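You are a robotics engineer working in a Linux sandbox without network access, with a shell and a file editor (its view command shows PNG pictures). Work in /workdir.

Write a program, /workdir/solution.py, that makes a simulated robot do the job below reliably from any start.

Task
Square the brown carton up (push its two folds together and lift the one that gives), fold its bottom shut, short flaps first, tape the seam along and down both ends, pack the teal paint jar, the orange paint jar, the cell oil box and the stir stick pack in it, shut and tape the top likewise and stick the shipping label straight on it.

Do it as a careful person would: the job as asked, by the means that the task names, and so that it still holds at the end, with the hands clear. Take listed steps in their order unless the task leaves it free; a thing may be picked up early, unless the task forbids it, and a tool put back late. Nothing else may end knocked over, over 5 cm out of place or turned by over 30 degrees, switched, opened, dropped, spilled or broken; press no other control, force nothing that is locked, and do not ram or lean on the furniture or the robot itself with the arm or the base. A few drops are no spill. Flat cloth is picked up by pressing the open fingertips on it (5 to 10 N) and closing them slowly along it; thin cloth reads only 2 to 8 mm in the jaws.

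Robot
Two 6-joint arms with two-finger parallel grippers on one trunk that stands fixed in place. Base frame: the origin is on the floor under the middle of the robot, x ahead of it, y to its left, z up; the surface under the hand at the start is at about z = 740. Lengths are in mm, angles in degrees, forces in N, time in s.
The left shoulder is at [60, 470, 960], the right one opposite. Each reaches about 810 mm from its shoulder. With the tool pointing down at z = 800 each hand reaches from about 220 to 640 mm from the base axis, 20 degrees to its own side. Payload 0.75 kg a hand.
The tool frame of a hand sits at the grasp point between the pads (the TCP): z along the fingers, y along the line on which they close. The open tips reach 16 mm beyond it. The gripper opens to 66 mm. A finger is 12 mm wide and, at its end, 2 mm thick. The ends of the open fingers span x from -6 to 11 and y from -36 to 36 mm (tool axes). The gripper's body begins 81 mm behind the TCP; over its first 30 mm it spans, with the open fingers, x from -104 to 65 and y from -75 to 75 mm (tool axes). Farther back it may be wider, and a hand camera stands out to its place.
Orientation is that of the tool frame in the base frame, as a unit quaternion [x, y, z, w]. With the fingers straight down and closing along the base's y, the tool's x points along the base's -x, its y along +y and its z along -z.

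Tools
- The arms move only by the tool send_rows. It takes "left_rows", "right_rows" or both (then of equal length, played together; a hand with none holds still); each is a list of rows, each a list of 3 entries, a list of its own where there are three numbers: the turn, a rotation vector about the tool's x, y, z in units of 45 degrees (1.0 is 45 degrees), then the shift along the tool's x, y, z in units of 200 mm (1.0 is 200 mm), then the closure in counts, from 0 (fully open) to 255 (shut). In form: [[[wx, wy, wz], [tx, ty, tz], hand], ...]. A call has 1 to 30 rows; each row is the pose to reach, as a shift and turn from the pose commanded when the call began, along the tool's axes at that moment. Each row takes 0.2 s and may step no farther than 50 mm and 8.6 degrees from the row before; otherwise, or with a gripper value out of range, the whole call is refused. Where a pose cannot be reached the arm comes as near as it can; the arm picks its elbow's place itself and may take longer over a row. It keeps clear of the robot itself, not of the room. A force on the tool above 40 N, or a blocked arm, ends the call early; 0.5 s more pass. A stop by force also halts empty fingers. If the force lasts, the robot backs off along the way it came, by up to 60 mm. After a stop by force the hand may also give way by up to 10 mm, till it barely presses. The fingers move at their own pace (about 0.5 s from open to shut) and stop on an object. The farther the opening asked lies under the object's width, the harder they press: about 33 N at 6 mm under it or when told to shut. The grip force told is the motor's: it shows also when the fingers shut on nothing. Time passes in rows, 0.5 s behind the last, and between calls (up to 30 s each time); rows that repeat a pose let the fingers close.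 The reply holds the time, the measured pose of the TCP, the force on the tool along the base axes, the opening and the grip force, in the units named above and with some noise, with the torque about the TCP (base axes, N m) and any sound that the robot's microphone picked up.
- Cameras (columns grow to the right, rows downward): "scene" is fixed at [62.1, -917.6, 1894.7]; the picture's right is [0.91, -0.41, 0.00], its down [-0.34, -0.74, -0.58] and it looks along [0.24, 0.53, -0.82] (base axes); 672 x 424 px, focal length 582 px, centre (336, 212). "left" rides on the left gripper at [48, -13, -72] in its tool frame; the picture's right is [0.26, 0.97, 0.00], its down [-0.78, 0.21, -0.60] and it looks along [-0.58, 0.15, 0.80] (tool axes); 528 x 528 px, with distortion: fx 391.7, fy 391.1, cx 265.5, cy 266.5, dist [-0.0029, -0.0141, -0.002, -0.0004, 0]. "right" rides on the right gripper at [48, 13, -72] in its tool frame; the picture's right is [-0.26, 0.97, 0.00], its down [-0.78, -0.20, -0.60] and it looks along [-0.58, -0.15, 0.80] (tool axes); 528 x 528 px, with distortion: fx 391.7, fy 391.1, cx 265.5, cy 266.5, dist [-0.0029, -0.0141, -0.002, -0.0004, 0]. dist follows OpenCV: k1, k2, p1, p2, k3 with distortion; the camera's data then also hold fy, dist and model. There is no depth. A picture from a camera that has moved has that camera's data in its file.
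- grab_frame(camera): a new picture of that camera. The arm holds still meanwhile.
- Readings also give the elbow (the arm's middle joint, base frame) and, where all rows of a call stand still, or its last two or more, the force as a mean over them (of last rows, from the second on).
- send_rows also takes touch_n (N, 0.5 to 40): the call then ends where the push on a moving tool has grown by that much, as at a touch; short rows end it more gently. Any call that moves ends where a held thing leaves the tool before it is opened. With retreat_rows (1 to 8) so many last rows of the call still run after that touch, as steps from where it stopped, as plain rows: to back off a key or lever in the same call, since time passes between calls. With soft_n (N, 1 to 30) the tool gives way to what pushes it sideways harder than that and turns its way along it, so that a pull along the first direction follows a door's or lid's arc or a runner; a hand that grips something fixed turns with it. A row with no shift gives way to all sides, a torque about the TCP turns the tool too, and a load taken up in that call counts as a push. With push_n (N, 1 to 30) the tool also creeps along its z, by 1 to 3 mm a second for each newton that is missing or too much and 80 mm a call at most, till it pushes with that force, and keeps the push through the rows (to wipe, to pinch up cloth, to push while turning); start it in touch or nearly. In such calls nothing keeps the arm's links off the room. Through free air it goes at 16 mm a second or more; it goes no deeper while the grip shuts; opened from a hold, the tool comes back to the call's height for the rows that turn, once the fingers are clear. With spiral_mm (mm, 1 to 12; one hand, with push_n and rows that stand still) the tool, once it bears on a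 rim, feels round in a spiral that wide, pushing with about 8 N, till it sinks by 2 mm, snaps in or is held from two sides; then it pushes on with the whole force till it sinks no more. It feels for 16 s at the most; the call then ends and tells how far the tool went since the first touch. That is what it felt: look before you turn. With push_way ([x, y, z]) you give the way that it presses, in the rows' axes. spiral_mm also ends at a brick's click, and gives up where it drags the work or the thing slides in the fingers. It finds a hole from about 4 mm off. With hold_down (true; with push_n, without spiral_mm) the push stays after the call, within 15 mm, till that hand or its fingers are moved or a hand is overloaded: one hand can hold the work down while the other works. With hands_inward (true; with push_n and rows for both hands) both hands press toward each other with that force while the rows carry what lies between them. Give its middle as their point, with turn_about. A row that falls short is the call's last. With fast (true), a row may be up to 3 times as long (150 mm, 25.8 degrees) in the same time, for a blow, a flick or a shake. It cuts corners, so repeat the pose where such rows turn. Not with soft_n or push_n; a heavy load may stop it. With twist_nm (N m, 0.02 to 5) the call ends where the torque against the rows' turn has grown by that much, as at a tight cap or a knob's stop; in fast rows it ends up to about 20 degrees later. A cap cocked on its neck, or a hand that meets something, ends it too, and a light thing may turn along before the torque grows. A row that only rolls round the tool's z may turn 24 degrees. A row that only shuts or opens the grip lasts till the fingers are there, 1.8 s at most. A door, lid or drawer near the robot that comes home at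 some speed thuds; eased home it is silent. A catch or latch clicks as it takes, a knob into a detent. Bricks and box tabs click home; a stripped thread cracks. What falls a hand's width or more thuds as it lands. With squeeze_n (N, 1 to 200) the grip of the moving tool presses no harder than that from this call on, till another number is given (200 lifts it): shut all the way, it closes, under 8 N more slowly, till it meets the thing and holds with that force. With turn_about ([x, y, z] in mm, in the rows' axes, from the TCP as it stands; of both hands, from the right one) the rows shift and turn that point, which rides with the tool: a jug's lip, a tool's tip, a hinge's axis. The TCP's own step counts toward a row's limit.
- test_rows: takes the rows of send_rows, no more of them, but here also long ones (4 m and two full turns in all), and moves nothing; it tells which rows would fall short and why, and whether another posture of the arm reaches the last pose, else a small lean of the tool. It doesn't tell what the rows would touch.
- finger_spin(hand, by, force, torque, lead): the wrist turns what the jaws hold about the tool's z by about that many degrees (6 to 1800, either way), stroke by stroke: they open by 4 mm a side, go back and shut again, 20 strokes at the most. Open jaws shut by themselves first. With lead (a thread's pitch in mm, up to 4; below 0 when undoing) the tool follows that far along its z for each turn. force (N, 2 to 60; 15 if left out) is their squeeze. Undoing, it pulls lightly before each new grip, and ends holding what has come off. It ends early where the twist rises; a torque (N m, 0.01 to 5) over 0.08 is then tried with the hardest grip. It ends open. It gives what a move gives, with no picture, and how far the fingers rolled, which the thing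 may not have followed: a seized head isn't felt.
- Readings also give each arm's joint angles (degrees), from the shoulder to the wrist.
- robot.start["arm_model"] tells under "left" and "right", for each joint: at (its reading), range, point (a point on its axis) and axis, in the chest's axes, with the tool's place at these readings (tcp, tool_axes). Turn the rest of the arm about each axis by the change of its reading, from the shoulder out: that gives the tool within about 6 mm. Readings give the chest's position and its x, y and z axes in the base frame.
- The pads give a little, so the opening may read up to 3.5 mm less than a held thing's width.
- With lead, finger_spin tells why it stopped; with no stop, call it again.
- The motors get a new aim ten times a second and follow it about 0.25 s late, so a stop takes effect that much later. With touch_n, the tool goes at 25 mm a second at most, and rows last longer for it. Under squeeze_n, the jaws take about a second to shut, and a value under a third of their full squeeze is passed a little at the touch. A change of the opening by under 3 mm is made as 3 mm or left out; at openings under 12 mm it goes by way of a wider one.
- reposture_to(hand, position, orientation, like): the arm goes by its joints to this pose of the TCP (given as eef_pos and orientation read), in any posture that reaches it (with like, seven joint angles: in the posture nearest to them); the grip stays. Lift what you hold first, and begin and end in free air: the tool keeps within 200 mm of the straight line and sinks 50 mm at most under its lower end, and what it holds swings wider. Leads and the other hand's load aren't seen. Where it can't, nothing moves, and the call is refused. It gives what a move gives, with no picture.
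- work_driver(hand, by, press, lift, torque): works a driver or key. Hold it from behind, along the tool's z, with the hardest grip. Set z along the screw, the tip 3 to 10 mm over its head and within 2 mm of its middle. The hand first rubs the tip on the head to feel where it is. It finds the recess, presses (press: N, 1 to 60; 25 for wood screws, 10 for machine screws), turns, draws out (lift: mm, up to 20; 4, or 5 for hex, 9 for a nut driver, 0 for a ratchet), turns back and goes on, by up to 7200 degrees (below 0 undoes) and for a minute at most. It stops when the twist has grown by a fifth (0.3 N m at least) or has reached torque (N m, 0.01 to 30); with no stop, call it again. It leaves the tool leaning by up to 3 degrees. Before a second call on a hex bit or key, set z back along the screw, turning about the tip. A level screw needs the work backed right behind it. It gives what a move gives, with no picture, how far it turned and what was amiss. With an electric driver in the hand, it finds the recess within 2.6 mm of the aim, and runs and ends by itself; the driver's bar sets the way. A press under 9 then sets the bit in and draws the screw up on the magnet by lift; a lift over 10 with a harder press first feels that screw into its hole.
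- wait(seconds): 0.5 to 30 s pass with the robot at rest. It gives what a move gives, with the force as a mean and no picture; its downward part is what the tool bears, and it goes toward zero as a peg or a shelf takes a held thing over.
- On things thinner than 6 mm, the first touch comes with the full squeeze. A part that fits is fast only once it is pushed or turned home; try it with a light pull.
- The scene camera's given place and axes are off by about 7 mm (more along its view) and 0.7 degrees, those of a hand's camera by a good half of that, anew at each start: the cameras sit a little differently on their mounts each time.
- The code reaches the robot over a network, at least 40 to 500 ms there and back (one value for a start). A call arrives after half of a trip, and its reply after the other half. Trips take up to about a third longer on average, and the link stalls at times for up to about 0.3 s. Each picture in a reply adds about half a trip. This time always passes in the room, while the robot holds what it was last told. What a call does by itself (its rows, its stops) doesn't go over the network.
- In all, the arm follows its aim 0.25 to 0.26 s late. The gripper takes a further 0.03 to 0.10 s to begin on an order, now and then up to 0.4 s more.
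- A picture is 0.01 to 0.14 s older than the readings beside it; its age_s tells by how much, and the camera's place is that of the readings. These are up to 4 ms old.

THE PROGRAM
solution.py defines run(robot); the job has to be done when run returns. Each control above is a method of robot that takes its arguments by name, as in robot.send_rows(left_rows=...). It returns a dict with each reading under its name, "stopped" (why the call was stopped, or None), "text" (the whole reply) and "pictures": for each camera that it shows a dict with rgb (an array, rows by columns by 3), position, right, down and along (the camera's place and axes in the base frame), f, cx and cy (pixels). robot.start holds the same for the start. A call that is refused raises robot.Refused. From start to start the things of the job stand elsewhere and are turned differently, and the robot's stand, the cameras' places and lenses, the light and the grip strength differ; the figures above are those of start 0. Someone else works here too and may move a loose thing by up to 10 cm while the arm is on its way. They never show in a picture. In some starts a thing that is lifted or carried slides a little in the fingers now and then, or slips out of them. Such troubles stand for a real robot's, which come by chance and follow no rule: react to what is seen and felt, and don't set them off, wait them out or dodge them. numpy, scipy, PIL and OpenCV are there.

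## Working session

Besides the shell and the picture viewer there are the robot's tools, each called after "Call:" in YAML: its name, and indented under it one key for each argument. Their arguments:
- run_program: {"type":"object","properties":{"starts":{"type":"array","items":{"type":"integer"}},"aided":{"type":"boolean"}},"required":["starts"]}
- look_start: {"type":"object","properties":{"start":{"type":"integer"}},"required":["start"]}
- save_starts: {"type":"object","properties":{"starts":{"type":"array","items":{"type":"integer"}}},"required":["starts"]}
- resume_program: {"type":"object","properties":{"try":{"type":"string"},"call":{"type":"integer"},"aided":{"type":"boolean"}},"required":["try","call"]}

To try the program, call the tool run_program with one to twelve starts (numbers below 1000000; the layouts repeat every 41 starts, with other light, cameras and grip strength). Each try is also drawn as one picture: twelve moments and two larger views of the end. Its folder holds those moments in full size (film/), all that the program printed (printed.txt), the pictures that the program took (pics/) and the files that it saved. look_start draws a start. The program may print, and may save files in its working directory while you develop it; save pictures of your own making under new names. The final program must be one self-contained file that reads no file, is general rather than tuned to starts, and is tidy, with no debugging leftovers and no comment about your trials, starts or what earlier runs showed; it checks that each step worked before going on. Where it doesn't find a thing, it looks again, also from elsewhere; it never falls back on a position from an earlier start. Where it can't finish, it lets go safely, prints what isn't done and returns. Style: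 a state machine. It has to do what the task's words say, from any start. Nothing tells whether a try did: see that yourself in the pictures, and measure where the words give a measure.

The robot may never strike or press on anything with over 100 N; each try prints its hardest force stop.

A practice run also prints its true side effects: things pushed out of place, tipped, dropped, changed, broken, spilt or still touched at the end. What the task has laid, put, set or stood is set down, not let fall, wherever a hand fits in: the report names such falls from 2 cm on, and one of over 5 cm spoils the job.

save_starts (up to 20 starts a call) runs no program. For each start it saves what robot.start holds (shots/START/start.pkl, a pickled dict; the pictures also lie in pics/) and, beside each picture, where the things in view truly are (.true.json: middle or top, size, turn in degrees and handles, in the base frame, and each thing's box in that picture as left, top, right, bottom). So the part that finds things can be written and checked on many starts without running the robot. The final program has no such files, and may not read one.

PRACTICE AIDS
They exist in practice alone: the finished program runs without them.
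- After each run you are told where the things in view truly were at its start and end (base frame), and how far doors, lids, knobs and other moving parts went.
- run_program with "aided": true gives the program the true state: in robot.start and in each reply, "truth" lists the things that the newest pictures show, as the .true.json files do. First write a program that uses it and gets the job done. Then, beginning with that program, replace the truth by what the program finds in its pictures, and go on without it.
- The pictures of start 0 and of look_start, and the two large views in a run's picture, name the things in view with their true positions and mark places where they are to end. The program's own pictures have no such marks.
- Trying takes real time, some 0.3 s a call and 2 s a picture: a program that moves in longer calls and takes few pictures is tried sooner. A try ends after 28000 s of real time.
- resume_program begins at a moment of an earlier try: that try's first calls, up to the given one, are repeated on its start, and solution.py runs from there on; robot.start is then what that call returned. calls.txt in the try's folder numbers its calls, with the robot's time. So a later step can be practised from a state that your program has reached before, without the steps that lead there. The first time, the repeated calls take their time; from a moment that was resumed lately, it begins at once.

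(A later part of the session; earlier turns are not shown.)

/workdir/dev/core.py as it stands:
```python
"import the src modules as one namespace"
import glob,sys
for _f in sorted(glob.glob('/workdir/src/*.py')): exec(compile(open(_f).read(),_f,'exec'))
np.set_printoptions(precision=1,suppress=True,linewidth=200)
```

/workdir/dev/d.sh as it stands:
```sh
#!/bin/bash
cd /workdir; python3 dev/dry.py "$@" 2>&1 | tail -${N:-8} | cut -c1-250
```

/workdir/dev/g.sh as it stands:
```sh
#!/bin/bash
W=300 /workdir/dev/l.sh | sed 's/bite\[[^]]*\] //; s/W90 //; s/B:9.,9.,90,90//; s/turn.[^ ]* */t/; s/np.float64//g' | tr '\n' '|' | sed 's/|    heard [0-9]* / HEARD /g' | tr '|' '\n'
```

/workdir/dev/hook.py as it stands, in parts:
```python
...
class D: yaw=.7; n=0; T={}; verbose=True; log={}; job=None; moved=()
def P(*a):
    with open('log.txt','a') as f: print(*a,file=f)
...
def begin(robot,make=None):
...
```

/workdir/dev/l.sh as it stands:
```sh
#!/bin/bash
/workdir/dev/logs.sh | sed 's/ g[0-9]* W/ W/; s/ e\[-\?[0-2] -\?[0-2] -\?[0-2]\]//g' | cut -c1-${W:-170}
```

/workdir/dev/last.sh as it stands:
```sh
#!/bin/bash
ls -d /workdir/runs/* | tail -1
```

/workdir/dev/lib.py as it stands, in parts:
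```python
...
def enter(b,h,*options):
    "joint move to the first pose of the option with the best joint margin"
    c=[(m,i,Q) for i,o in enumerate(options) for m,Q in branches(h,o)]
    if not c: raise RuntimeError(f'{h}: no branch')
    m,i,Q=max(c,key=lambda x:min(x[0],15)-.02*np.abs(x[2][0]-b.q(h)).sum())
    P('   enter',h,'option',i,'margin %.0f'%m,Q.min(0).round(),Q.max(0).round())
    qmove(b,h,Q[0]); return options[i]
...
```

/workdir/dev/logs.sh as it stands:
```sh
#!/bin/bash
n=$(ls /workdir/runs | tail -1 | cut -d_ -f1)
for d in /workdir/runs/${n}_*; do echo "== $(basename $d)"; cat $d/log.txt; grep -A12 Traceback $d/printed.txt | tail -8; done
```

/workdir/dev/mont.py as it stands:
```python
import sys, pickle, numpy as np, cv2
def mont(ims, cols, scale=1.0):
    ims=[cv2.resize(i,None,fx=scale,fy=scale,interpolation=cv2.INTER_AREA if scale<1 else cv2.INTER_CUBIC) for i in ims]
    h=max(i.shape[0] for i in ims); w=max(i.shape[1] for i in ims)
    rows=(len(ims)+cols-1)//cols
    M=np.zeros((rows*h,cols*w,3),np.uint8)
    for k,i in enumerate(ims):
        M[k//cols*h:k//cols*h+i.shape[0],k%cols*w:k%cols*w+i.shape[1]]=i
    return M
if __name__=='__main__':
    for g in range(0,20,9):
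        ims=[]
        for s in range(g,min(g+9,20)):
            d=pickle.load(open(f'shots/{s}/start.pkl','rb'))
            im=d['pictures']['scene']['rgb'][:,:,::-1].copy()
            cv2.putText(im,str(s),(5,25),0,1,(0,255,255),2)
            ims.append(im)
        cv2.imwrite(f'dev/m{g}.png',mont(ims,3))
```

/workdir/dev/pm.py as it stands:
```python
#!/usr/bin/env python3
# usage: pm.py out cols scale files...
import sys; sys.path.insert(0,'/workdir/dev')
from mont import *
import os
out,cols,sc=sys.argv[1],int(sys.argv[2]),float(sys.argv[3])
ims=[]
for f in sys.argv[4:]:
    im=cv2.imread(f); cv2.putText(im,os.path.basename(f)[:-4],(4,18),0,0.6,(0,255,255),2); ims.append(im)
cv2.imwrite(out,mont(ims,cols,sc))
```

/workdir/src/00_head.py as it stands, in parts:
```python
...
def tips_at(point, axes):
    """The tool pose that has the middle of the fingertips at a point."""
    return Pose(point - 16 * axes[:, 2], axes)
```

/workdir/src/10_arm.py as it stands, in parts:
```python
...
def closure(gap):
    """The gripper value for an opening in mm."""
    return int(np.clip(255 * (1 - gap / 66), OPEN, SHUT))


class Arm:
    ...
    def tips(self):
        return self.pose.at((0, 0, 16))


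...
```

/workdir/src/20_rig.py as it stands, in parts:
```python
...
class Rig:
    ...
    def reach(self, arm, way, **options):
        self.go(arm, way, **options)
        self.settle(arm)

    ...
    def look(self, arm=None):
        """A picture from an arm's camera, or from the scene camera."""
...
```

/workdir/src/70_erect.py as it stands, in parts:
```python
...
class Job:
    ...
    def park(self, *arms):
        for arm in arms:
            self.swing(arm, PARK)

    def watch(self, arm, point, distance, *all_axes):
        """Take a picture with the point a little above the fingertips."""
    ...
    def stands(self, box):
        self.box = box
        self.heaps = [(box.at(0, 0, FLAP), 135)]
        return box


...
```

Call:
resume_program:
  try: "074_start7"
  call: 222
  aided: true

```text
start 7: the program ran to its end; ended at 630 s after 87 calls; force stops 0; side effects: none; picture: runs/090_start7/film.png
truly, at the start (base frame, mm): brown carton middle [393.0, -88.0, 742.0], turned -87.0 degrees; teal paint jar middle [440.0, 258.0, 769.0], turned -91.0 degrees; brown carton inside top [349.0, -90.0, 818.0], turned -87.0 degrees; orange paint jar middle [438.0, 158.0, 769.0], turned -91.0 degrees; cell oil box middle [341.0, 275.0, 766.0], turned -91.0 degrees; stir stick pack middle [339.0, 172.0, 761.0], turned -91.0 degrees; shipping label middle [576.0, 122.0, 815.0], turned -91.0 degrees; order board middle [384.0, 209.0, 744.0], turned -91.0 degrees; brown carton left bottom flap middle [307.0, -62.0, 748.0], turned to 0.0 degrees (shut 90.0, open 0.0); brown carton front bottom flap middle [305.0, -92.0, 742.0], turned to 0.0 degrees (shut 90.0, open 0.0); brown carton left wall middle [392.0, -58.0, 748.0], turned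 to 2.0 degrees (shut 90.0, open 0.0); brown carton back bottom flap middle [312.0, -242.0, 751.0], turned to 0.0 degrees (shut 90.0, open 0.0); brown carton back wall middle [401.0, -238.0, 751.0], turned to 178.0 degrees (shut 90.0, open 0.0); brown carton left top flap middle [477.0, -53.0, 748.0], turned to 0.0 degrees (shut 90.0, open 0.0); brown carton front top flap middle [482.0, -83.0, 742.0], turned to 0.0 degrees (shut 90.0, open 0.0); brown carton right bottom flap middle [318.0, -272.0, 744.0], turned to -0.0 degrees (shut 90.0, open 0.0)
truly, at the end (base frame, mm): brown carton middle [427.0, -220.0, 792.0], turned -86.0 degrees; teal paint jar middle [440.0, 258.0, 769.0], turned -91.0 degrees; brown carton inside top [351.0, -226.0, 748.0], turned -86.0 degrees; orange paint jar middle [438.0, 158.0, 769.0], turned -91.0 degrees; cell oil box middle [341.0, 275.0, 766.0], turned -91.0 degrees; stir stick pack middle [339.0, 172.0, 761.0], turned -91.0 degrees; shipping label middle [576.0, 122.0, 815.0], turned -91.0 degrees; brown carton back top flap middle [274.0, -232.0, 881.0], turned to 0.6 degrees (shut 90.0, open 0.0); brown carton right top flap middle [359.0, -333.0, 877.0], turned to -0.0 degrees (shut 90.0, open 0.0); brown carton front top flap middle [427.0, -220.0, 881.0], turned to 0.3 degrees (shut 90.0, open 0.0); brown carton left top flap middle [342.0, -120.0, 877.0], turned to 0.0 degrees (shut 90.0, open 0.0); brown carton back wall middle [274.0, -232.0, 792.0], turned to 90.0 degrees (shut 90.0, open 0.0); brown carton right wall middle [359.0, -333.0, 792.0], turned to 90.0 degrees (shut 90.0, open 0.0); brown carton left wall middle [342.0, -120.0, 792.0], turned to 90.0 degrees (shut 90.0, open 0.0); brown carton back bottom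 flap middle [312.0, -229.0, 742.0], turned to 90.3 degrees (shut 90.0, open 0.0); brown carton right bottom flap middle [356.0, -295.0, 746.0], turned to 90.2 degrees (shut 90.0, open 0.0)
truly, parts that move: brown carton left bottom flap turns from 90 (shut) to 0 (open) degrees: 0 at the start, 0 to 167.7 on the way, 90.4 at the end; brown carton front bottom flap turns from 90 (shut) to 0 (open) degrees: 0 at the start, -2.2 to 90.5 on the way, 90.3 at the end; brown carton left wall turns from 90 (shut) to 0 (open) degrees: 2 at the start, 2 to 135 on the way, 90 at the end; brown carton back bottom flap turns from 90 (shut) to 0 (open) degrees: 0 at the start, -20.4 to 90.6 on the way, 90.3 at the end; brown carton back wall turns from 90 (shut) to 0 (open) degrees: 178 at the start, 45 to 178 on the way, 90 at the end; brown carton left top flap turns from 90 (shut) to 0 (open) degrees: 0 at the start, 0 to 0 on the way, 0 at the end; brown carton front top flap turns from 90 (shut) to 0 (open) degrees: 0 at the start, -1.6 to 1.3 on the way, 0.3 at the end; brown carton right bottom flap turns from 90 (shut) to 0 (open) degrees: -0 at the start, -0 to 156.3 on the way, 90.2 at the end
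```

```bash
cd /workdir; dev/g.sh | sed 's/ g2[0-9.]* / /; s/ 911 / /' | tail -n +12; r=$(dev/last.sh); python3 dev/pm.py dev/a.png 3 0.6 $(ls $r/L*t.png | tail -3) 2>/dev/null
```

```text
#233  roller[-163 -3 7] e93 t0.4] F[-13 14 4] l  in[384 -114 -33]
#234  roller[-164 -3 7] e90 t0.7] F[-8 9 -1] r e[-1 0 -3]  in[384 -114 -33]
#235  roller[-136 -4 -66] e92 t1.1] F[-10 12 -1] r e[0 0 -3]  in[384 -114 -33]
#236  roller[-134 -1 -64] e92 t0.6] F[-8 12 -1] r  in[384 -114 -33]
#237  roller[-119 -4 -62] e93 t0.4] F[-11 12 -1] r e[-3 -3 0]  in[384 -114 -33]
#238  roller[-119 -3 -64] e92 t6.7] F[0 -8 -8] r  in[384 -114 -33] HEARD rip
#239  roller[-120 -3 -51] e91 t7.5] F[-5 1 -9] r e[2 1 -4]  in[382 -113 912 -33] HEARD rip
#240  roller[-116 -3 -31] e92 t6.8] F[-4 -3 -10] r e[1 0 -3]  in[381 -112 913 -33] HEARD rip
#241  roller[-116 -3 -12] e92 t7.2] F[1 -8 -11] r  in[381 -112 913 -33]
#242  roller[-121 -4 -10] e92 t2. ] F[-10 14 2] r e[-2 -3 2]  in[384 -114 -33]
#243  roller[-113 -2 4] e88 t1.3] F[-7 11 -1] r  in[384 -114 -33]
#244  roller[-105 -1 17] e81 t1.1] F[-6 12 2] r e[0 0 3]  in[384 -114 -33] HEARD rip
#245  roller[-98 -4 11] e74 t1.3] F[-3 9 5] r  in[384 -114 -33] HEARD rip
#246  roller[-84 -2 11] e69 t1.6] F[-3 8 6] r e[-2 -1 3]  in[384 -114 -33] HEARD rip
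#247  roller[-50 -3 10] e67 t1.1] F[-1 7 3] r e[-1 -3 4]  in[384 -114 -33]
#248  roller[-50 -4 10] e67 t1.1] F[-1 7 5] l e[2 1 -3]  in[384 -114 -33]
#249  roller[-50 -4 10] e67 t1.1] F[-1 7 5] l  in[384 -114 -33]
#250  roller[-50 -4 10] e67 t1.1] F[-1 7 4] l  in[384 -114 -33]
#251  roller[-50 -4 10] e67 t1.1] F[-1 6 3] l  in[384 -114 -33]
#252  roller[-50 -4 10] e67 t1.1] F[0 8 4] l  in[384 -114 -33] HEARD rip
#253  roller[-26 -3 10] e66 t1.4] F[-2 -4 1] r e[-3 -3 4]  in[384 -114 -33] HEARD rip
#254  roller[3 -4 11] e63 t3. ] F[-3 -6 0] r e[-3 1 2]  in[384 -113 -33] HEARD rip
#255  roller[41 -3 10] e61 t2.9] F[-3 -6 2] r  in[384 -113 -33] HEARD rip
#256  roller[72 -3 10] e59 t3.1] F[-4 -7 0] r  in[384 -113 -33] HEARD rip
#257  roller[98 -4 10] e55 t3.7] F[-4 -6 -3] r  in[384 -113 -33]
#258  roller[112 -2 8] e55 t0.6] F[-6 -8 -8] r e[5 0 -1]  in[384 -113 -33]
#259  roller[126 -2 6] e51 t1. ] F[-7 -8 -8] r e[4 -1 -1]  in[384 -113 -33]
#260  roller[126 -3 -15] e45 t0.9] F[0 2 -1] r  in[384 -113 -33]
#261  roller[120 -4 -14] e41 t-0.] F[0 0 -2] r e[3 -1 0]  in[384 -113 -33] HEARD rip
#262  roller[121 -3 -20] e43 t-6. ] F[-1 -8 -6] r  in[384 -113 -33]
#263  roller[121 -5 -35] e42 t-6.1] F[7 1 0] r  in[384 -113 -33] HEARD rip
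#264  roller[121 -5 -53] e42 t-6. ] F[7 1 -1] r  in[384 -113 -33]
#265  roller[120 -5 -74] e42 t-5.8] F[7 1 0] r  in[384 -113 -33]
#266  roller[125 -4 -70] e52 t-6.2] F[12 10 -2] r e[9 -1 3]  in[385 -113 -33]
#267  roller[133 -2 -66] e60 t-5.5] F[12 7 2] r e[12 -1 8]  in[385 -113 -33]
#268  roller[143 -2 -63] e69 t-5.9] F[14 6 6] r e[15 -1 13]  in[385 -113 -33] HEARD snap
#270  roller[-40 -3 57] e70 t-5.2] F[1 4 -4] r e[2 1 -5]  in[385 -113 -33]
#271  roller[-40 -3 57] e70 t-5.2] F[0 5 -4] l e[-1 3 -1]  in[384 -112 -32]
   box [384 -112 911] seam 148 W 90 age 0
309 B:-,90,-,90 in[354 -222 748 -85]
```

View /workdir/dev/a.png

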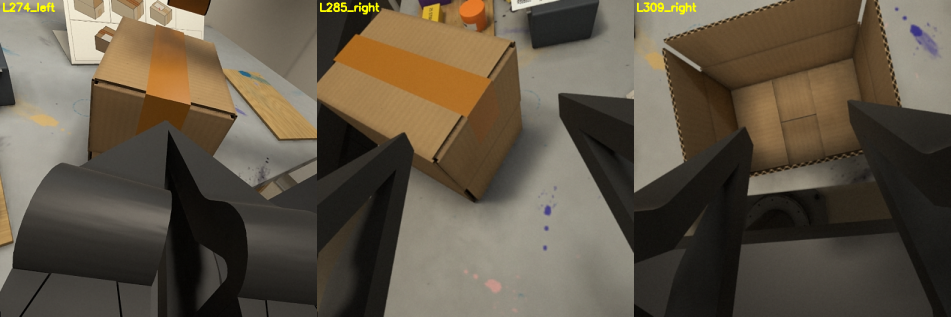

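```bash
cd /workdir; cat > dev/exp.py <<'E'
from hook import *
def run(robot):
    j=begin(robot); rig=j.rig; L,R=rig.arms; D.verbose=False; D.inside=True; D.top=True
    box=j.stands(Box(354,-222,95,ON_BOTTOM)); L.grip=OPEN
    j.watch(L,box.at(108,0,-60),250,*[box.aim(az,dip,180) for az in (180,200) for dip in (20,30)]); j.park(L)
    R.grip=closure(54); rig.look()
    for s,n,az,dip in ((-20,40,-90,68),(26,24,-90,66),(-20,-28,90,68)):
        ps=[tips_at(box.at(s,n,z-ON_BOTTOM),box.aim(az,dip)) for z in (960,880,800,784,778,772,766)]
        j.enter(R,ps); rig.reach(R,ps[1]); rig.reach(R,ps[2],mm=15); D.verbose=True
        for p in ps[3:]:
            rig.go(R,p,mm=5,relax=False)
            if R.tips[2]>p.at((0,0,16))[2]+7: break
        D.verbose=False; rig.go(R,ps[0]); P(' ')
E
N=14 dev/d.sh 090_start7 308
```

```text
dry end 338
```

Call:
resume_program:
  try: "090_start7"
  call: 308
  aided: true

```text
start 7: the program ran to its end; ended at 704 s after 32 calls; force stops 0; side effects: none; picture: runs/091_start7/film.png
truly, at the start (base frame, mm): brown carton middle [393.0, -88.0, 742.0], turned -87.0 degrees; teal paint jar middle [440.0, 258.0, 769.0], turned -91.0 degrees; brown carton inside top [349.0, -90.0, 818.0], turned -87.0 degrees; orange paint jar middle [438.0, 158.0, 769.0], turned -91.0 degrees; cell oil box middle [341.0, 275.0, 766.0], turned -91.0 degrees; stir stick pack middle [339.0, 172.0, 761.0], turned -91.0 degrees; shipping label middle [576.0, 122.0, 815.0], turned -91.0 degrees; order board middle [384.0, 209.0, 744.0], turned -91.0 degrees; brown carton left bottom flap middle [307.0, -62.0, 748.0], turned to 0.0 degrees (shut 90.0, open 0.0); brown carton front bottom flap middle [305.0, -92.0, 742.0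], turned to 0.0 degrees (shut 90.0, open 0.0); brown carton left wall middle [392.0, -58.0, 748.0], turned to 2.0 degrees (shut 90.0, open 0.0); brown carton back bottom flap middle [312.0, -242.0, 751.0], turned to 0.0 degrees (shut 90.0, open 0.0); brown carton back wall middle [401.0, -238.0, 751.0], turned to 178.0 degrees (shut 90.0, open 0.0); brown carton left top flap middle [477.0, -53.0, 748.0], turned to 0.0 degrees (shut 90.0, open 0.0); brown carton front top flap middle [482.0, -83.0, 742.0], turned to 0.0 degrees (shut 90.0, open 0.0); brown carton right bottom flap middle [318.0, -272.0, 744.0], turned to -0.0 degrees (shut 90.0, open 0.0)
truly, at the end (base frame, mm): brown carton middle [425.0, -218.0, 792.0], turned -85.0 degrees; teal paint jar middle [440.0, 258.0, 769.0], turned -91.0 degrees; orange paint jar middle [438.0, 158.0, 769.0], turned -91.0 degrees; cell oil box middle [341.0, 275.0, 766.0], turned -91.0 degrees; stir stick pack middle [339.0, 172.0, 761.0], turned -91.0 degrees; shipping label middle [576.0, 122.0, 815.0], turned -91.0 degrees; brown carton back top flap middle [272.0, -233.0, 881.0], turned to -0.0 degrees (shut 90.0, open 0.0); brown carton right top flap middle [358.0, -332.0, 877.0], turned to -0.0 degrees (shut 90.0, open 0.0); brown carton front top flap middle [425.0, -218.0, 881.0], turned to 0.1 degrees (shut 90.0, open 0.0); brown carton left top flap middle [338.0, -119.0, 877.0], turned to 0.0 degrees (shut 90.0, open 0.0); brown carton back wall middle [272.0, -233.0, 792.0], turned to 90.0 degrees (shut 90.0, open 0.0); brown carton right wall middle [358.0, -332.0, 792.0], turned to 90.0 degrees (shut 90.0, open 0.0); brown carton left wall middle [338.0, -119.0, 792.0], turned to 90.0 degrees (shut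 90.0, open 0.0); brown carton back bottom flap middle [310.0, -229.0, 742.0], turned to 90.3 degrees (shut 90.0, open 0.0); brown carton left bottom flap middle [341.0, -157.0, 746.0], turned to 90.0 degrees (shut 90.0, open 0.0); red tape gun middle [453.0, -570.0, 777.0], turned -2.0 degrees
truly, parts that move: brown carton left bottom flap turns from 90 (shut) to 0 (open) degrees: 0 at the start, 0 to 92.9 on the way, 90 at the end; brown carton front bottom flap turns from 90 (shut) to 0 (open) degrees: 0 at the start, 0 to 90.5 on the way, 90.3 at the end; brown carton left wall turns from 90 (shut) to 0 (open) degrees: 2 at the start, 2 to 90.1 on the way, 90 at the end; brown carton back bottom flap turns from 90 (shut) to 0 (open) degrees: 0 at the start, 0 to 90.5 on the way, 90.3 at the end; brown carton back wall turns from 90 (shut) to 0 (open) degrees: 178 at the start, 90 to 178 on the way, 90 at the end; brown carton left top flap turns from 90 (shut) to 0 (open) degrees: 0 at the start, 0 to 0 on the way, 0 at the end; brown carton front top flap turns from 90 (shut) to 0 (open) degrees: 0 at the start, -0.2 to 0.9 on the way, 0.1 at the end; brown carton right bottom flap turns from 90 (shut) to 0 (open) degrees: -0 at the start, -0 to 92.7 on the way, 90.2 at the end
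```

```bash
cd /workdir; dev/l.sh | sed 's/W90 B:[^ ]*//'; r=$(dev/last.sh); python3 dev/pm.py dev/a.png 1 0.6 $r/L*left.png 2>/dev/null
```

```text
== 091_start7
resumed from /workdir/runs/090_start7/states.bin 308 dist 0.9
#318 r [394 -237 785] F[1 1 3] 
#319 r [394 -237 778] F[1 1 3] 
#320 r [397 -236 777] e[1 2 5] F[-1 -1 13] 
#321 r [400 -235 777] e[4 3 11] F[-4 -4 18] 
 
#327 r [375 -195 784] F[1 1 3] 
#328 r [375 -195 778] F[2 1 3] 
#329 r [374 -195 772] F[0 1 4] 
#330 r [375 -196 767] F[1 1 3] 
 
#336 r [327 -245 785] F[1 0 4] 
#337 r [327 -244 780] F[2 2 3] 
#338 r [327 -243 778] e[-1 1 6] F[2 1 16] 
#339 r [326 -243 778] e[-1 1 12] F[0 -2 27] 
 
```

View /workdir/dev/a.png

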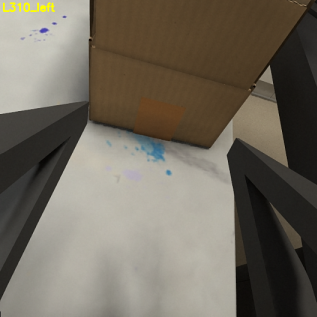

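```bash
cd /workdir && ls . src dev && wc -l src/*.py && cat src/00_head.py src/10_arm.py
```

```text
.:
dev
pics
runs
shots
solution.py
src
start0

dev:
__pycache__
a.png
b.png
ba.py
calrun.py
caltest.py
cam.py
core.py
d.sh
dry.py
exp.py
fitk.py
fr.py
g.sh
genposes.py
hook.py
id.py
kin.py
l.sh
last.sh
layouts.py
lib.py
log.sh
logs.sh
m0.png
m18.png
m2.py
m25.png
m9.png
mont.py
pm.py
reg.py
rep.py
s1.py
seq.py
tab.py

src:
00_head.py
10_arm.py
20_rig.py
25_route.py
30_calib.py
50_model.py
70_erect.py
72_flaps.py
74_tape.py
76_pack.py
  125 src/00_head.py
  177 src/10_arm.py
  163 src/20_rig.py
   64 src/25_route.py
  232 src/30_calib.py
   38 src/50_model.py
  171 src/70_erect.py
  128 src/72_flaps.py
  123 src/74_tape.py
   65 src/76_pack.py
 1286 total
"""Erect, fill, tape and label a carton with two soft arms.

Lengths are in mm, angles in degrees, forces in N, all in the base frame.
"""
from collections import namedtuple

import cv2
import numpy as np
from scipy import sparse
from scipy.spatial.transform import Rotation

TABLE = 740.0


class Trouble(Exception):
    """A step did not work out."""


def require(ok, otherwise):
    if not ok:
        raise Trouble(otherwise)


# ---------------------------------------------------------------- geometry

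def vec(*values):
    return np.array(values, float)


UP = vec(0, 0, 1)
norm = np.linalg.norm


def unit(v):
    return np.asarray(v, float) / norm(v)


def sin(angle):
    return np.sin(np.radians(angle))


def cos(angle):
    return np.cos(np.radians(angle))


def wrap(angle, period=360):
    return (angle + period / 2) % period - period / 2


def heading(angle):
    return vec(cos(angle), sin(angle), 0)


def azimuth(v):
    return np.degrees(np.arctan2(v[1], v[0]))


def rot_x(a):
    return np.array([[1, 0, 0], [0, cos(a), -sin(a)], [0, sin(a), cos(a)]])


def rot_y(a):
    return np.array([[cos(a), 0, sin(a)], [0, 1, 0], [-sin(a), 0, cos(a)]])


def rot_z(a):
    return np.array([[cos(a), -sin(a), 0], [sin(a), cos(a), 0], [0, 0, 1]])


def turn(rotation_vector):
    return Rotation.from_rotvec(rotation_vector, degrees=True).as_matrix()


def rotvec(matrix):
    return Rotation.from_matrix(matrix).as_rotvec(degrees=True)


def aim(az, dip, roll=0):
    """Tool axes for fingers that point toward az and dip below the level.

    At roll 0 the jaws close level and the camera hangs below the fingers.
    """
    return rot_z(az) @ rot_y(dip - 90) @ np.diag([-1., 1, -1]) @ rot_z(roll)


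class Pose(namedtuple("Pose", "p R")):
    """A place p and axes R."""

    def at(self, local):
        return self.p + np.asarray(local, float) @ self.R.T

    def local(self, point):
        return (point - self.p) @ self.R

    def shifted(self, shift):
        return Pose(self.p + shift, self.R)

    def raised(self, height):
        return self.shifted(UP * height)

    def backed(self, distance):
        return self.shifted(-distance * self.R[:, 2])

    def turned(self, rotation, pivot):
        return Pose(pivot + rotation @ (self.p - pivot), rotation @ self.R)

    def then(self, other):
        return Pose(self.at(other.p), self.R @ other.R)

    def inverse(self):
        return Pose(-self.p @ self.R, self.R.T)

    def apart(self, other):
        return norm(other.p - self.p), norm(rotvec(self.R.T @ other.R))

    def toward(self, other, share):
        return Pose(self.p + share * (other.p - self.p),
                    self.R @ turn(share * rotvec(self.R.T @ other.R)))


def tips_at(point, axes):
    """The tool pose that has the middle of the fingertips at a point."""
    return Pose(point - 16 * axes[:, 2], axes)


# ---------------------------------------------------------------- the arms

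OPEN, SHUT = 0, 255
JOINT_LOW = vec(-172, -100, 5, -172, -102, -172)
JOINT_HIGH = vec(172, 68, 175, 172, 123, 172)
COMPLIANCE = vec(.8, .127, .155, .88, .38, 2.9)     # degrees per N m of load
OWN_SAG = vec(0, .18, .08, .6, .4, .2)              # per N m of own weight
FRICTION = vec(.08, .33, .36, .17, .18, .2)         # degrees of dead band
GEAR_FRICTION = vec(0, .06, .02, 0, 0, 0)           # more per N m
UPPER_ARM, FOREARM, HAND, CRANK = 305.94, 300.0, 199.9, 11.31
TOOL_AXES = aim(0, 0)


def closure(gap):
    """The gripper value for an opening in mm."""
    return int(np.clip(255 * (1 - gap / 66), OPEN, SHUT))


class Arm:
    """One arm. Its joint angles and poses are true ones: read plus offset."""

    def __init__(self, name):
        self.name = name
        self.side = 1 if name == "right" else -1
        self.shoulder = vec(60, -470 * self.side, 960)
        self.offset = np.zeros(6)
        self.mount_error = np.zeros(6)
        self.bias = np.zeros(6)         # lead learnt from the last errors
        self.push = np.zeros(3)         # force that the hand is to exert
        self.lean = np.zeros(6)         # the way each joint last turned
        self.grip = OPEN
        self.sent = None                # the command that rows start from
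        self.goal = None                # joint angles aimed at
        self.carry()

    def carry(self, weight=0.0, centre=(0, 0, 0), outline=()):
        """Note what is held; its centre and outline are in the tool's axes."""
        self.load, self.held = (weight, centre), list(outline)
        self.pusher = np.zeros(3)       # the point that exerts the push

    def read(self, reply):
        name = self.name
        raw = np.delete(reply[name + "_joint angles"], 2)
        self.told = Pose(vec(*reply[name + "_eef_pos"]), Rotation.from_quat(
            reply[name + "_orientation"]).as_matrix())
        self.q = self.nearby(raw, self.told) + self.offset
        self.pose = self.forward(self.q)
        self.force = vec(*reply[name + "_ft_force"])
        self.gap = reply[name + "_finger_gap"]

    def nearby(self, q, pose):
        """Joint angles next to q that put the tool at the pose."""
        here, jacobian = self.forward(q), self.jacobian(q)
        miss = np.r_[np.degrees(pose.p - here.p) / 1000,
                     rotvec(pose.R @ here.R.T)]
        return q + np.linalg.solve(
            jacobian.T @ jacobian + 1e-3 * np.eye(6), jacobian.T @ miss)

    def links(self, q):
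        """The joints' axes, a point on each, and the tool's pose."""
        waist = rot_z(self.side * q[0])
        elbow = self.shoulder + waist @ rot_y(q[1]) @ vec(60, 0, 300)
        forearm = waist @ rot_y(q[1] + q[2] - 90)
        wrist = elbow + FOREARM * forearm[:, 0]
        rolled = forearm @ rot_x(self.side * q[3])
        hand = rolled @ rot_y(q[4]) @ rot_x(self.side * q[5])
        axes = np.array([self.side * UP, waist[:, 1], waist[:, 1],
                         self.side * forearm[:, 0], rolled[:, 1],
                         self.side * hand[:, 0]])
        points = np.array([self.shoulder] * 2 + [elbow] + [wrist] * 3)
        return axes, points, Pose(wrist + HAND * hand[:, 0], hand @ TOOL_AXES)

    def forward(self, q):
        return self.links(q)[2]

    def jacobian(self, q, point=None):
        """Shift (m) of a point on the tool and its turn, per joint radian."""
        axes, points, tool = self.links(q)
        lever = ((tool.p if point is None else point) - points) / 1000
        return np.c_[np.cross(axes, lever), axes].T

    def postures(self, pose):
        """The joint angles, with the wrist either way, that reach a pose."""
        wrist = pose.p - HAND * pose.R[:, 2] - self.shoulder
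        c = (wrist @ wrist - UPPER_ARM ** 2 - FOREARM ** 2) / (
            2 * UPPER_ARM * FOREARM)
        if abs(c) > 1:
            return []
        bend = np.degrees(np.arccos(c))
        rise = (azimuth([norm(wrist[:2]), wrist[2]])
                + azimuth([UPPER_ARM + FOREARM * c, FOREARM * sin(bend)]))
        m = (rot_z(azimuth(wrist)) @ rot_y(bend - rise)).T @ pose.R \
            @ TOOL_AXES.T
        pitch = np.degrees(np.arccos(np.clip(m[0, 0], -1, 1)))
        found = [vec(self.side * azimuth(wrist), 90 - CRANK - rise,
                     bend + CRANK,
                     self.side * azimuth([-s * m[2, 0], s * m[1, 0]]),
                     s * pitch,
                     self.side * azimuth([s * m[0, 2], s * m[0, 1]]))
                 for s in (1, -1)]
        return [q for q in found if self.margin(q) >= 0]

    def margin(self, q):
        """How far the nearest joint is from its limit."""
        raw = q - self.offset
        return min((raw - JOINT_LOW).min(), (JOINT_HIGH - raw).min())

    def follow(self, q, poses):
        """Joint angles along the poses, going on from q; None if it jumps."""
        path = []
        for pose in poses:
            options = self.postures(pose)
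            if not options:
                return None
            best = min(options, key=lambda x: np.abs(x - q).sum())
            if np.abs(best - q).max() > (50 if abs(q[4]) > 8 else 100):
                return None
            path.append(best)
            q = best
        return path

    def command(self, q):
        """The pose to ask for so that the arm rests at q and pushes so."""
        axes, points, tool = self.links(q)
        elbow, wrist = points[2:4]

        def torque(weight, centre):
            return np.cross(centre - points, -weight * UP / 1000).dot(
                axes.T).diagonal()

        upper = torque(7.8, (self.shoulder + 3 * elbow) / 4)
        lower = torque(7.2, .4 * elbow + .6 * wrist)
        own = (upper * (np.arange(6) < 2) + lower * (np.arange(6) < 3)
               + torque(7, tool.at((-8, 0, -113))))
        held = torque(self.load[0], tool.at(self.load[1]))
        friction = FRICTION + GEAR_FRICTION * np.abs(own + held)
        pushing = self.push @ self.jacobian(q, tool.at(self.pusher))[:3]
        return self.forward(
            q - self.offset + self.bias + friction * self.lean - OWN_SAG * own
            + COMPLIANCE * (pushing - held))

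    def give_up(self):
        """Aim at where the arm is, with no lead."""
        self.bias, self.lean = np.zeros((2, 6))
        self.goal, self.push = self.q, np.zeros(3)
        self.sent = self.command(self.q)

    @property
    def target(self):
        return self.forward(self.goal)

    @property
    def tips(self):
        return self.pose.at((0, 0, 16))


def spread(waypoints, mm, deg):
    """Poses in small steps along lists of waypoints that are run together."""
    rows = []
    for i in range(max(map(len, waypoints)) - 1):
        legs = [(w[min(i, len(w) - 1)], w[min(i + 1, len(w) - 1)])
                for w in waypoints]
        length = max(np.max(np.divide(a.apart(b), (mm, deg))) for a, b in legs)
        steps = max(1, int(np.ceil(length - 1e-6)))
        rows += [[a.toward(b, k / steps) for a, b in legs]
                 for k in range(1, steps + 1)]
    return [list(path) for path in zip(*rows)]


def eased(start, path):
    """The joint path with shorter steps at both of its ends."""
    before = path[-2] if len(path) > 1 else start
    first = [start + .4 * (path[0] - start)] if len(path) > 1 else []
    last = [before + share * (path[-1] - before) for share in (.55, .85, 1)]
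    return first + path[:-1] + last
```

```bash
cd /workdir && cat src/20_rig.py src/25_route.py
```

```text
# ---------------------------------------------------------------- moving

class Stopped(Trouble):
    """A move was ended early."""


class Rig:
    """Both arms, driven to true poses."""

    def __init__(self, robot):
        self.robot = robot
        self.left, self.right = self.arms = Arm("left"), Arm("right")
        self.scene_error = np.zeros(6)
        self.heard = []
        self.take(robot.start)
        for arm in self.arms:
            arm.sent, arm.goal = arm.told, arm.q
            arm.mount = arm.told.inverse().then(
                camera_pose(robot.start["pictures"][arm.name]))

    def take(self, reply):
        self.reply = reply
        self.heard.append(str(reply.get("heard") or ""))
        for arm in self.arms:
            arm.read(reply)
        return reply

    def wait(self, seconds=0.5):
        self.take(self.robot.wait(seconds=seconds))

    def anchor(self, arm):
        """Command the present pose absolutely, so that rows start from it."""
        arm.give_up()
        self.take(self.robot.reposture_to(
            hand=arm.name, position=arm.sent.p.tolist(),
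            orientation=Rotation.from_matrix(arm.sent.R).as_quat().tolist(),
            like=np.insert(arm.goal - arm.offset, 2, 0).tolist()))

    def play(self, paths, push=None, relax=False, **options):
        """Run joint paths of equal length, {arm: [angles]}, together.

        push, {arm: force}, is built up on the way; relax lets former pushes
        and the learnt lead die away.
        """
        commands = []
        for arm, path in paths.items():
            poses, bias, before = [arm.sent], arm.bias, arm.push
            after = (push or {}).get(arm, before * (not relax))
            for k, q in enumerate(path, 1):
                share = k / len(path)
                arm.lean = np.clip(arm.lean + (q - arm.goal) / .1, -1, 1)
                arm.bias = bias * (1 - share * relax)
                arm.push = before + share * (after - before)
                arm.goal = q
                poses.append(arm.command(q))
            commands.append(poses)
        commands = spread(commands, 48, 8.3)
        for first in range(0, len(commands[0]), 30):
            rows = {}
            for arm, poses in zip(paths, commands):
                poses = poses[first:first + 30]
                steps = [arm.sent.inverse().then(pose) for pose in poses]
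                rows[arm.name + "_rows"] = [
                    [(rotvec(s.R) / 45).tolist(), (s.p / 200).tolist(),
                     arm.grip] for s in steps]
                arm.sent = poses[-1]
            reply = self.take(self.robot.send_rows(**rows, **options))
            if reply["stopped"] or "out of reach" in reply["text"]:
                for arm in paths:
                    self.anchor(arm)
                raise Stopped(reply["stopped"] or "a pose was out of reach")

    def plan(self, left, right, mm, deg):
        """Joint paths along straight lines through the waypoints."""
        ways = {arm: [arm.target] + ([way] if isinstance(way, Pose) else way)
                for arm, way in zip(self.arms, (left, right)) if way}
        paths = {}
        for arm, poses in zip(ways, spread(list(ways.values()), mm, deg)):
            start = arm.follow(arm.q, [arm.target])
            arm.goal = start[0] if start else arm.goal
            paths[arm] = arm.follow(arm.goal, poses)
            if paths[arm] is None:
                raise Trouble(f"the {arm.name} arm cannot follow its path")
        joints = np.hstack([[arm.goal] + path for arm, path in paths.items()])
        joints = np.vstack([
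            np.linspace(a, b, 2 + int(np.abs(b - a).max() / (1.5 * deg)))[1:]
            for a, b in zip(joints, joints[1:])])
        return dict(zip(paths, map(list, np.hsplit(joints, len(paths)))))

    def move(self, left=None, right=None, mm=30, deg=7, relax=True, **options):
        """Go through a pose or a list of poses with either arm or both."""
        paths = self.plan(left, right, mm, deg)
        self.play({arm: eased(arm.goal, path) for arm, path in paths.items()},
                  relax=relax, **options)

    def go(self, arm, way, **options):
        self.move(**{arm.name: way}, **options)

    def learn(self, arm, gain):
        """Add a share of the joints' errors to the lead."""
        error = arm.goal - arm.q
        if np.abs(error[[3, 5]]).max() > 12:
            wrong = arm.pose.inverse().then(arm.target)
            error = arm.nearby(arm.q, arm.pose.then(wrong)) - arm.q
        overshot = error * arm.lean < -.12
        arm.lean = np.where(np.abs(error) > .12, np.sign(error), arm.lean)
        arm.bias = arm.bias + gain * error * np.where(overshot, .5, 1)

    def settle(self, *arms, within=1.8, tries=1):
        """Close in on the poses aimed at."""
        for _ in range(tries):
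            off = [arm for arm in arms
                   if norm(arm.tips - arm.target.at((0, 0, 16))) > within]
            if not off:
                return
            for arm in off:
                self.learn(arm, .9)
            self.play({arm: [arm.goal] * 2 for arm in off})

    def reach(self, arm, way, **options):
        self.go(arm, way, **options)
        self.settle(arm)

    def track(self, left=None, right=None, gain=.7, limit=26, mm=20, deg=6):
        """Follow poses one by one against loads, up to a limit of force."""
        ways = {arm: way for arm, way in zip(self.arms, (left, right)) if way}
        for i in range(max(map(len, ways.values()))):
            step = {arm.name: way[min(i, len(way) - 1)]
                    for arm, way in ways.items()}
            self.play(self.plan(step.get("left"), step.get("right"), mm, deg))
            if any(norm(arm.force) > limit for arm in ways):
                return False
            for arm in ways:
                self.learn(arm, gain)
        return True

    def grip(self, arm, value, **options):
        arm.grip = value
        self.play({arm: [arm.goal] * 3}, **options)

    def swing(self, left=None, right=None):
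        """Go to postures by the joints."""
        goals = {arm: q for arm, q in zip(self.arms, (left, right))
                 if q is not None}
        steps = 1 + int(max(np.abs((q - arm.goal) / (4, 4, 4, 6, 6, 7)).max()
                            for arm, q in goals.items()))
        self.play({arm: eased(arm.goal, [
            arm.goal + (q - arm.goal) * k / steps for k in range(1, steps + 1)])
            for arm, q in goals.items()}, relax=True)
        for arm, q in goals.items():
            if arm.pose.apart(arm.target)[0] > 20:
                self.anchor(arm)
                self.play({arm: eased(arm.goal, [q])})

    def look(self, arm=None):
        """A picture from an arm's camera, or from the scene camera."""
        name = arm.name if arm else "scene"
        view = View(self.robot.grab_frame(camera=name)["pictures"][name], arm)
        view.correct(self.scene_error if arm is None
                     else np.r_[arm.offset, arm.mount_error])
        return view


# ---------------------------------------------------------------- routes

HAND_POINTS = np.array(
    [(x, y, z) for x, half, depths in (
        (-22, 75, (-81, -111)), (22, 75, (-81, -111)), (65, 28, (-81, -111)),
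        (-104, 25, (-81, -130)), (-32, 42, (-140, -220)),
        (32, 42, (-140, -220)), (0, 36, (16,)))
     for y in (-half, half) for z in depths], float)


def headroom(arm, q, heaps):
    """How far the hand and what it holds stay above the platform, the things
    on the table, the leaflet behind them, and heaps (centre, radius)."""
    points = arm.forward(q).at(np.vstack([HAND_POINTS, *arm.held]))
    floor = np.maximum(TABLE + np.where(points[:, 0] < 215, 97, 80),
                       TABLE + 2 * (points[:, 0] - 610))
    for centre, radius in heaps:
        outside = np.maximum(0, norm((points - centre)[:, :2], axis=1) - radius)
        floor = np.maximum(floor, centre[2] - 3 * outside)
    return (points[:, 2] - floor).min()


def branches(arm, poses):
    """(joint margin, first posture) for the ways to run through the poses."""
    dense = spread([[poses[0]] + list(poses)], 25, 6)[0]
    found = []
    for q in arm.postures(poses[0]):
        path = arm.follow(q, dense)
        if path:
            found.append((min(min(arm.margin(x), abs(x[4]) + 3,
                                  x[2] - CRANK - 5) for x in path), q))
    return found


def choose(arm, options, enough=15):
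    """The list of poses, and its first posture, that suits the arm best."""
    rated = [(min(margin, enough) - .02 * np.abs(q - arm.goal).sum() - .3 * i,
              i, q) for i, poses in enumerate(options)
             for margin, q in branches(arm, poses)]
    if not rated:
        raise Trouble(f"out of the {arm.name} arm's reach")
    _, i, q = max(rated, key=lambda entry: entry[0])
    return options[i], q


def route(arm, goal, heaps):
    """Postures by which the arm swings to the goal and keeps its headroom."""
    def lifted(q, by):
        return q + vec(0, -.55, -.3, 0, 0, 0) * by

    need = min(10, headroom(arm, arm.goal, heaps) - 8,
               headroom(arm, goal, heaps) - 8)
    middle = (arm.goal + goal) / 2
    ways = [[]] + [[lifted(middle, by)] for by in (10, 20, 35)] + [
        [lifted(arm.goal, by), lifted(goal, by)] for by in (10, 20, 35, 50)]
    for way in ways:
        stops = [arm.goal] + way + [goal]
        if all(headroom(arm, q, heaps) >= need and arm.margin(q) >= 0
               for a, b in zip(stops, stops[1:])
               for q in np.linspace(a, b, 12)):
            return stops[1:]
    raise Trouble(f"no free way for the {arm.name} arm")
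```

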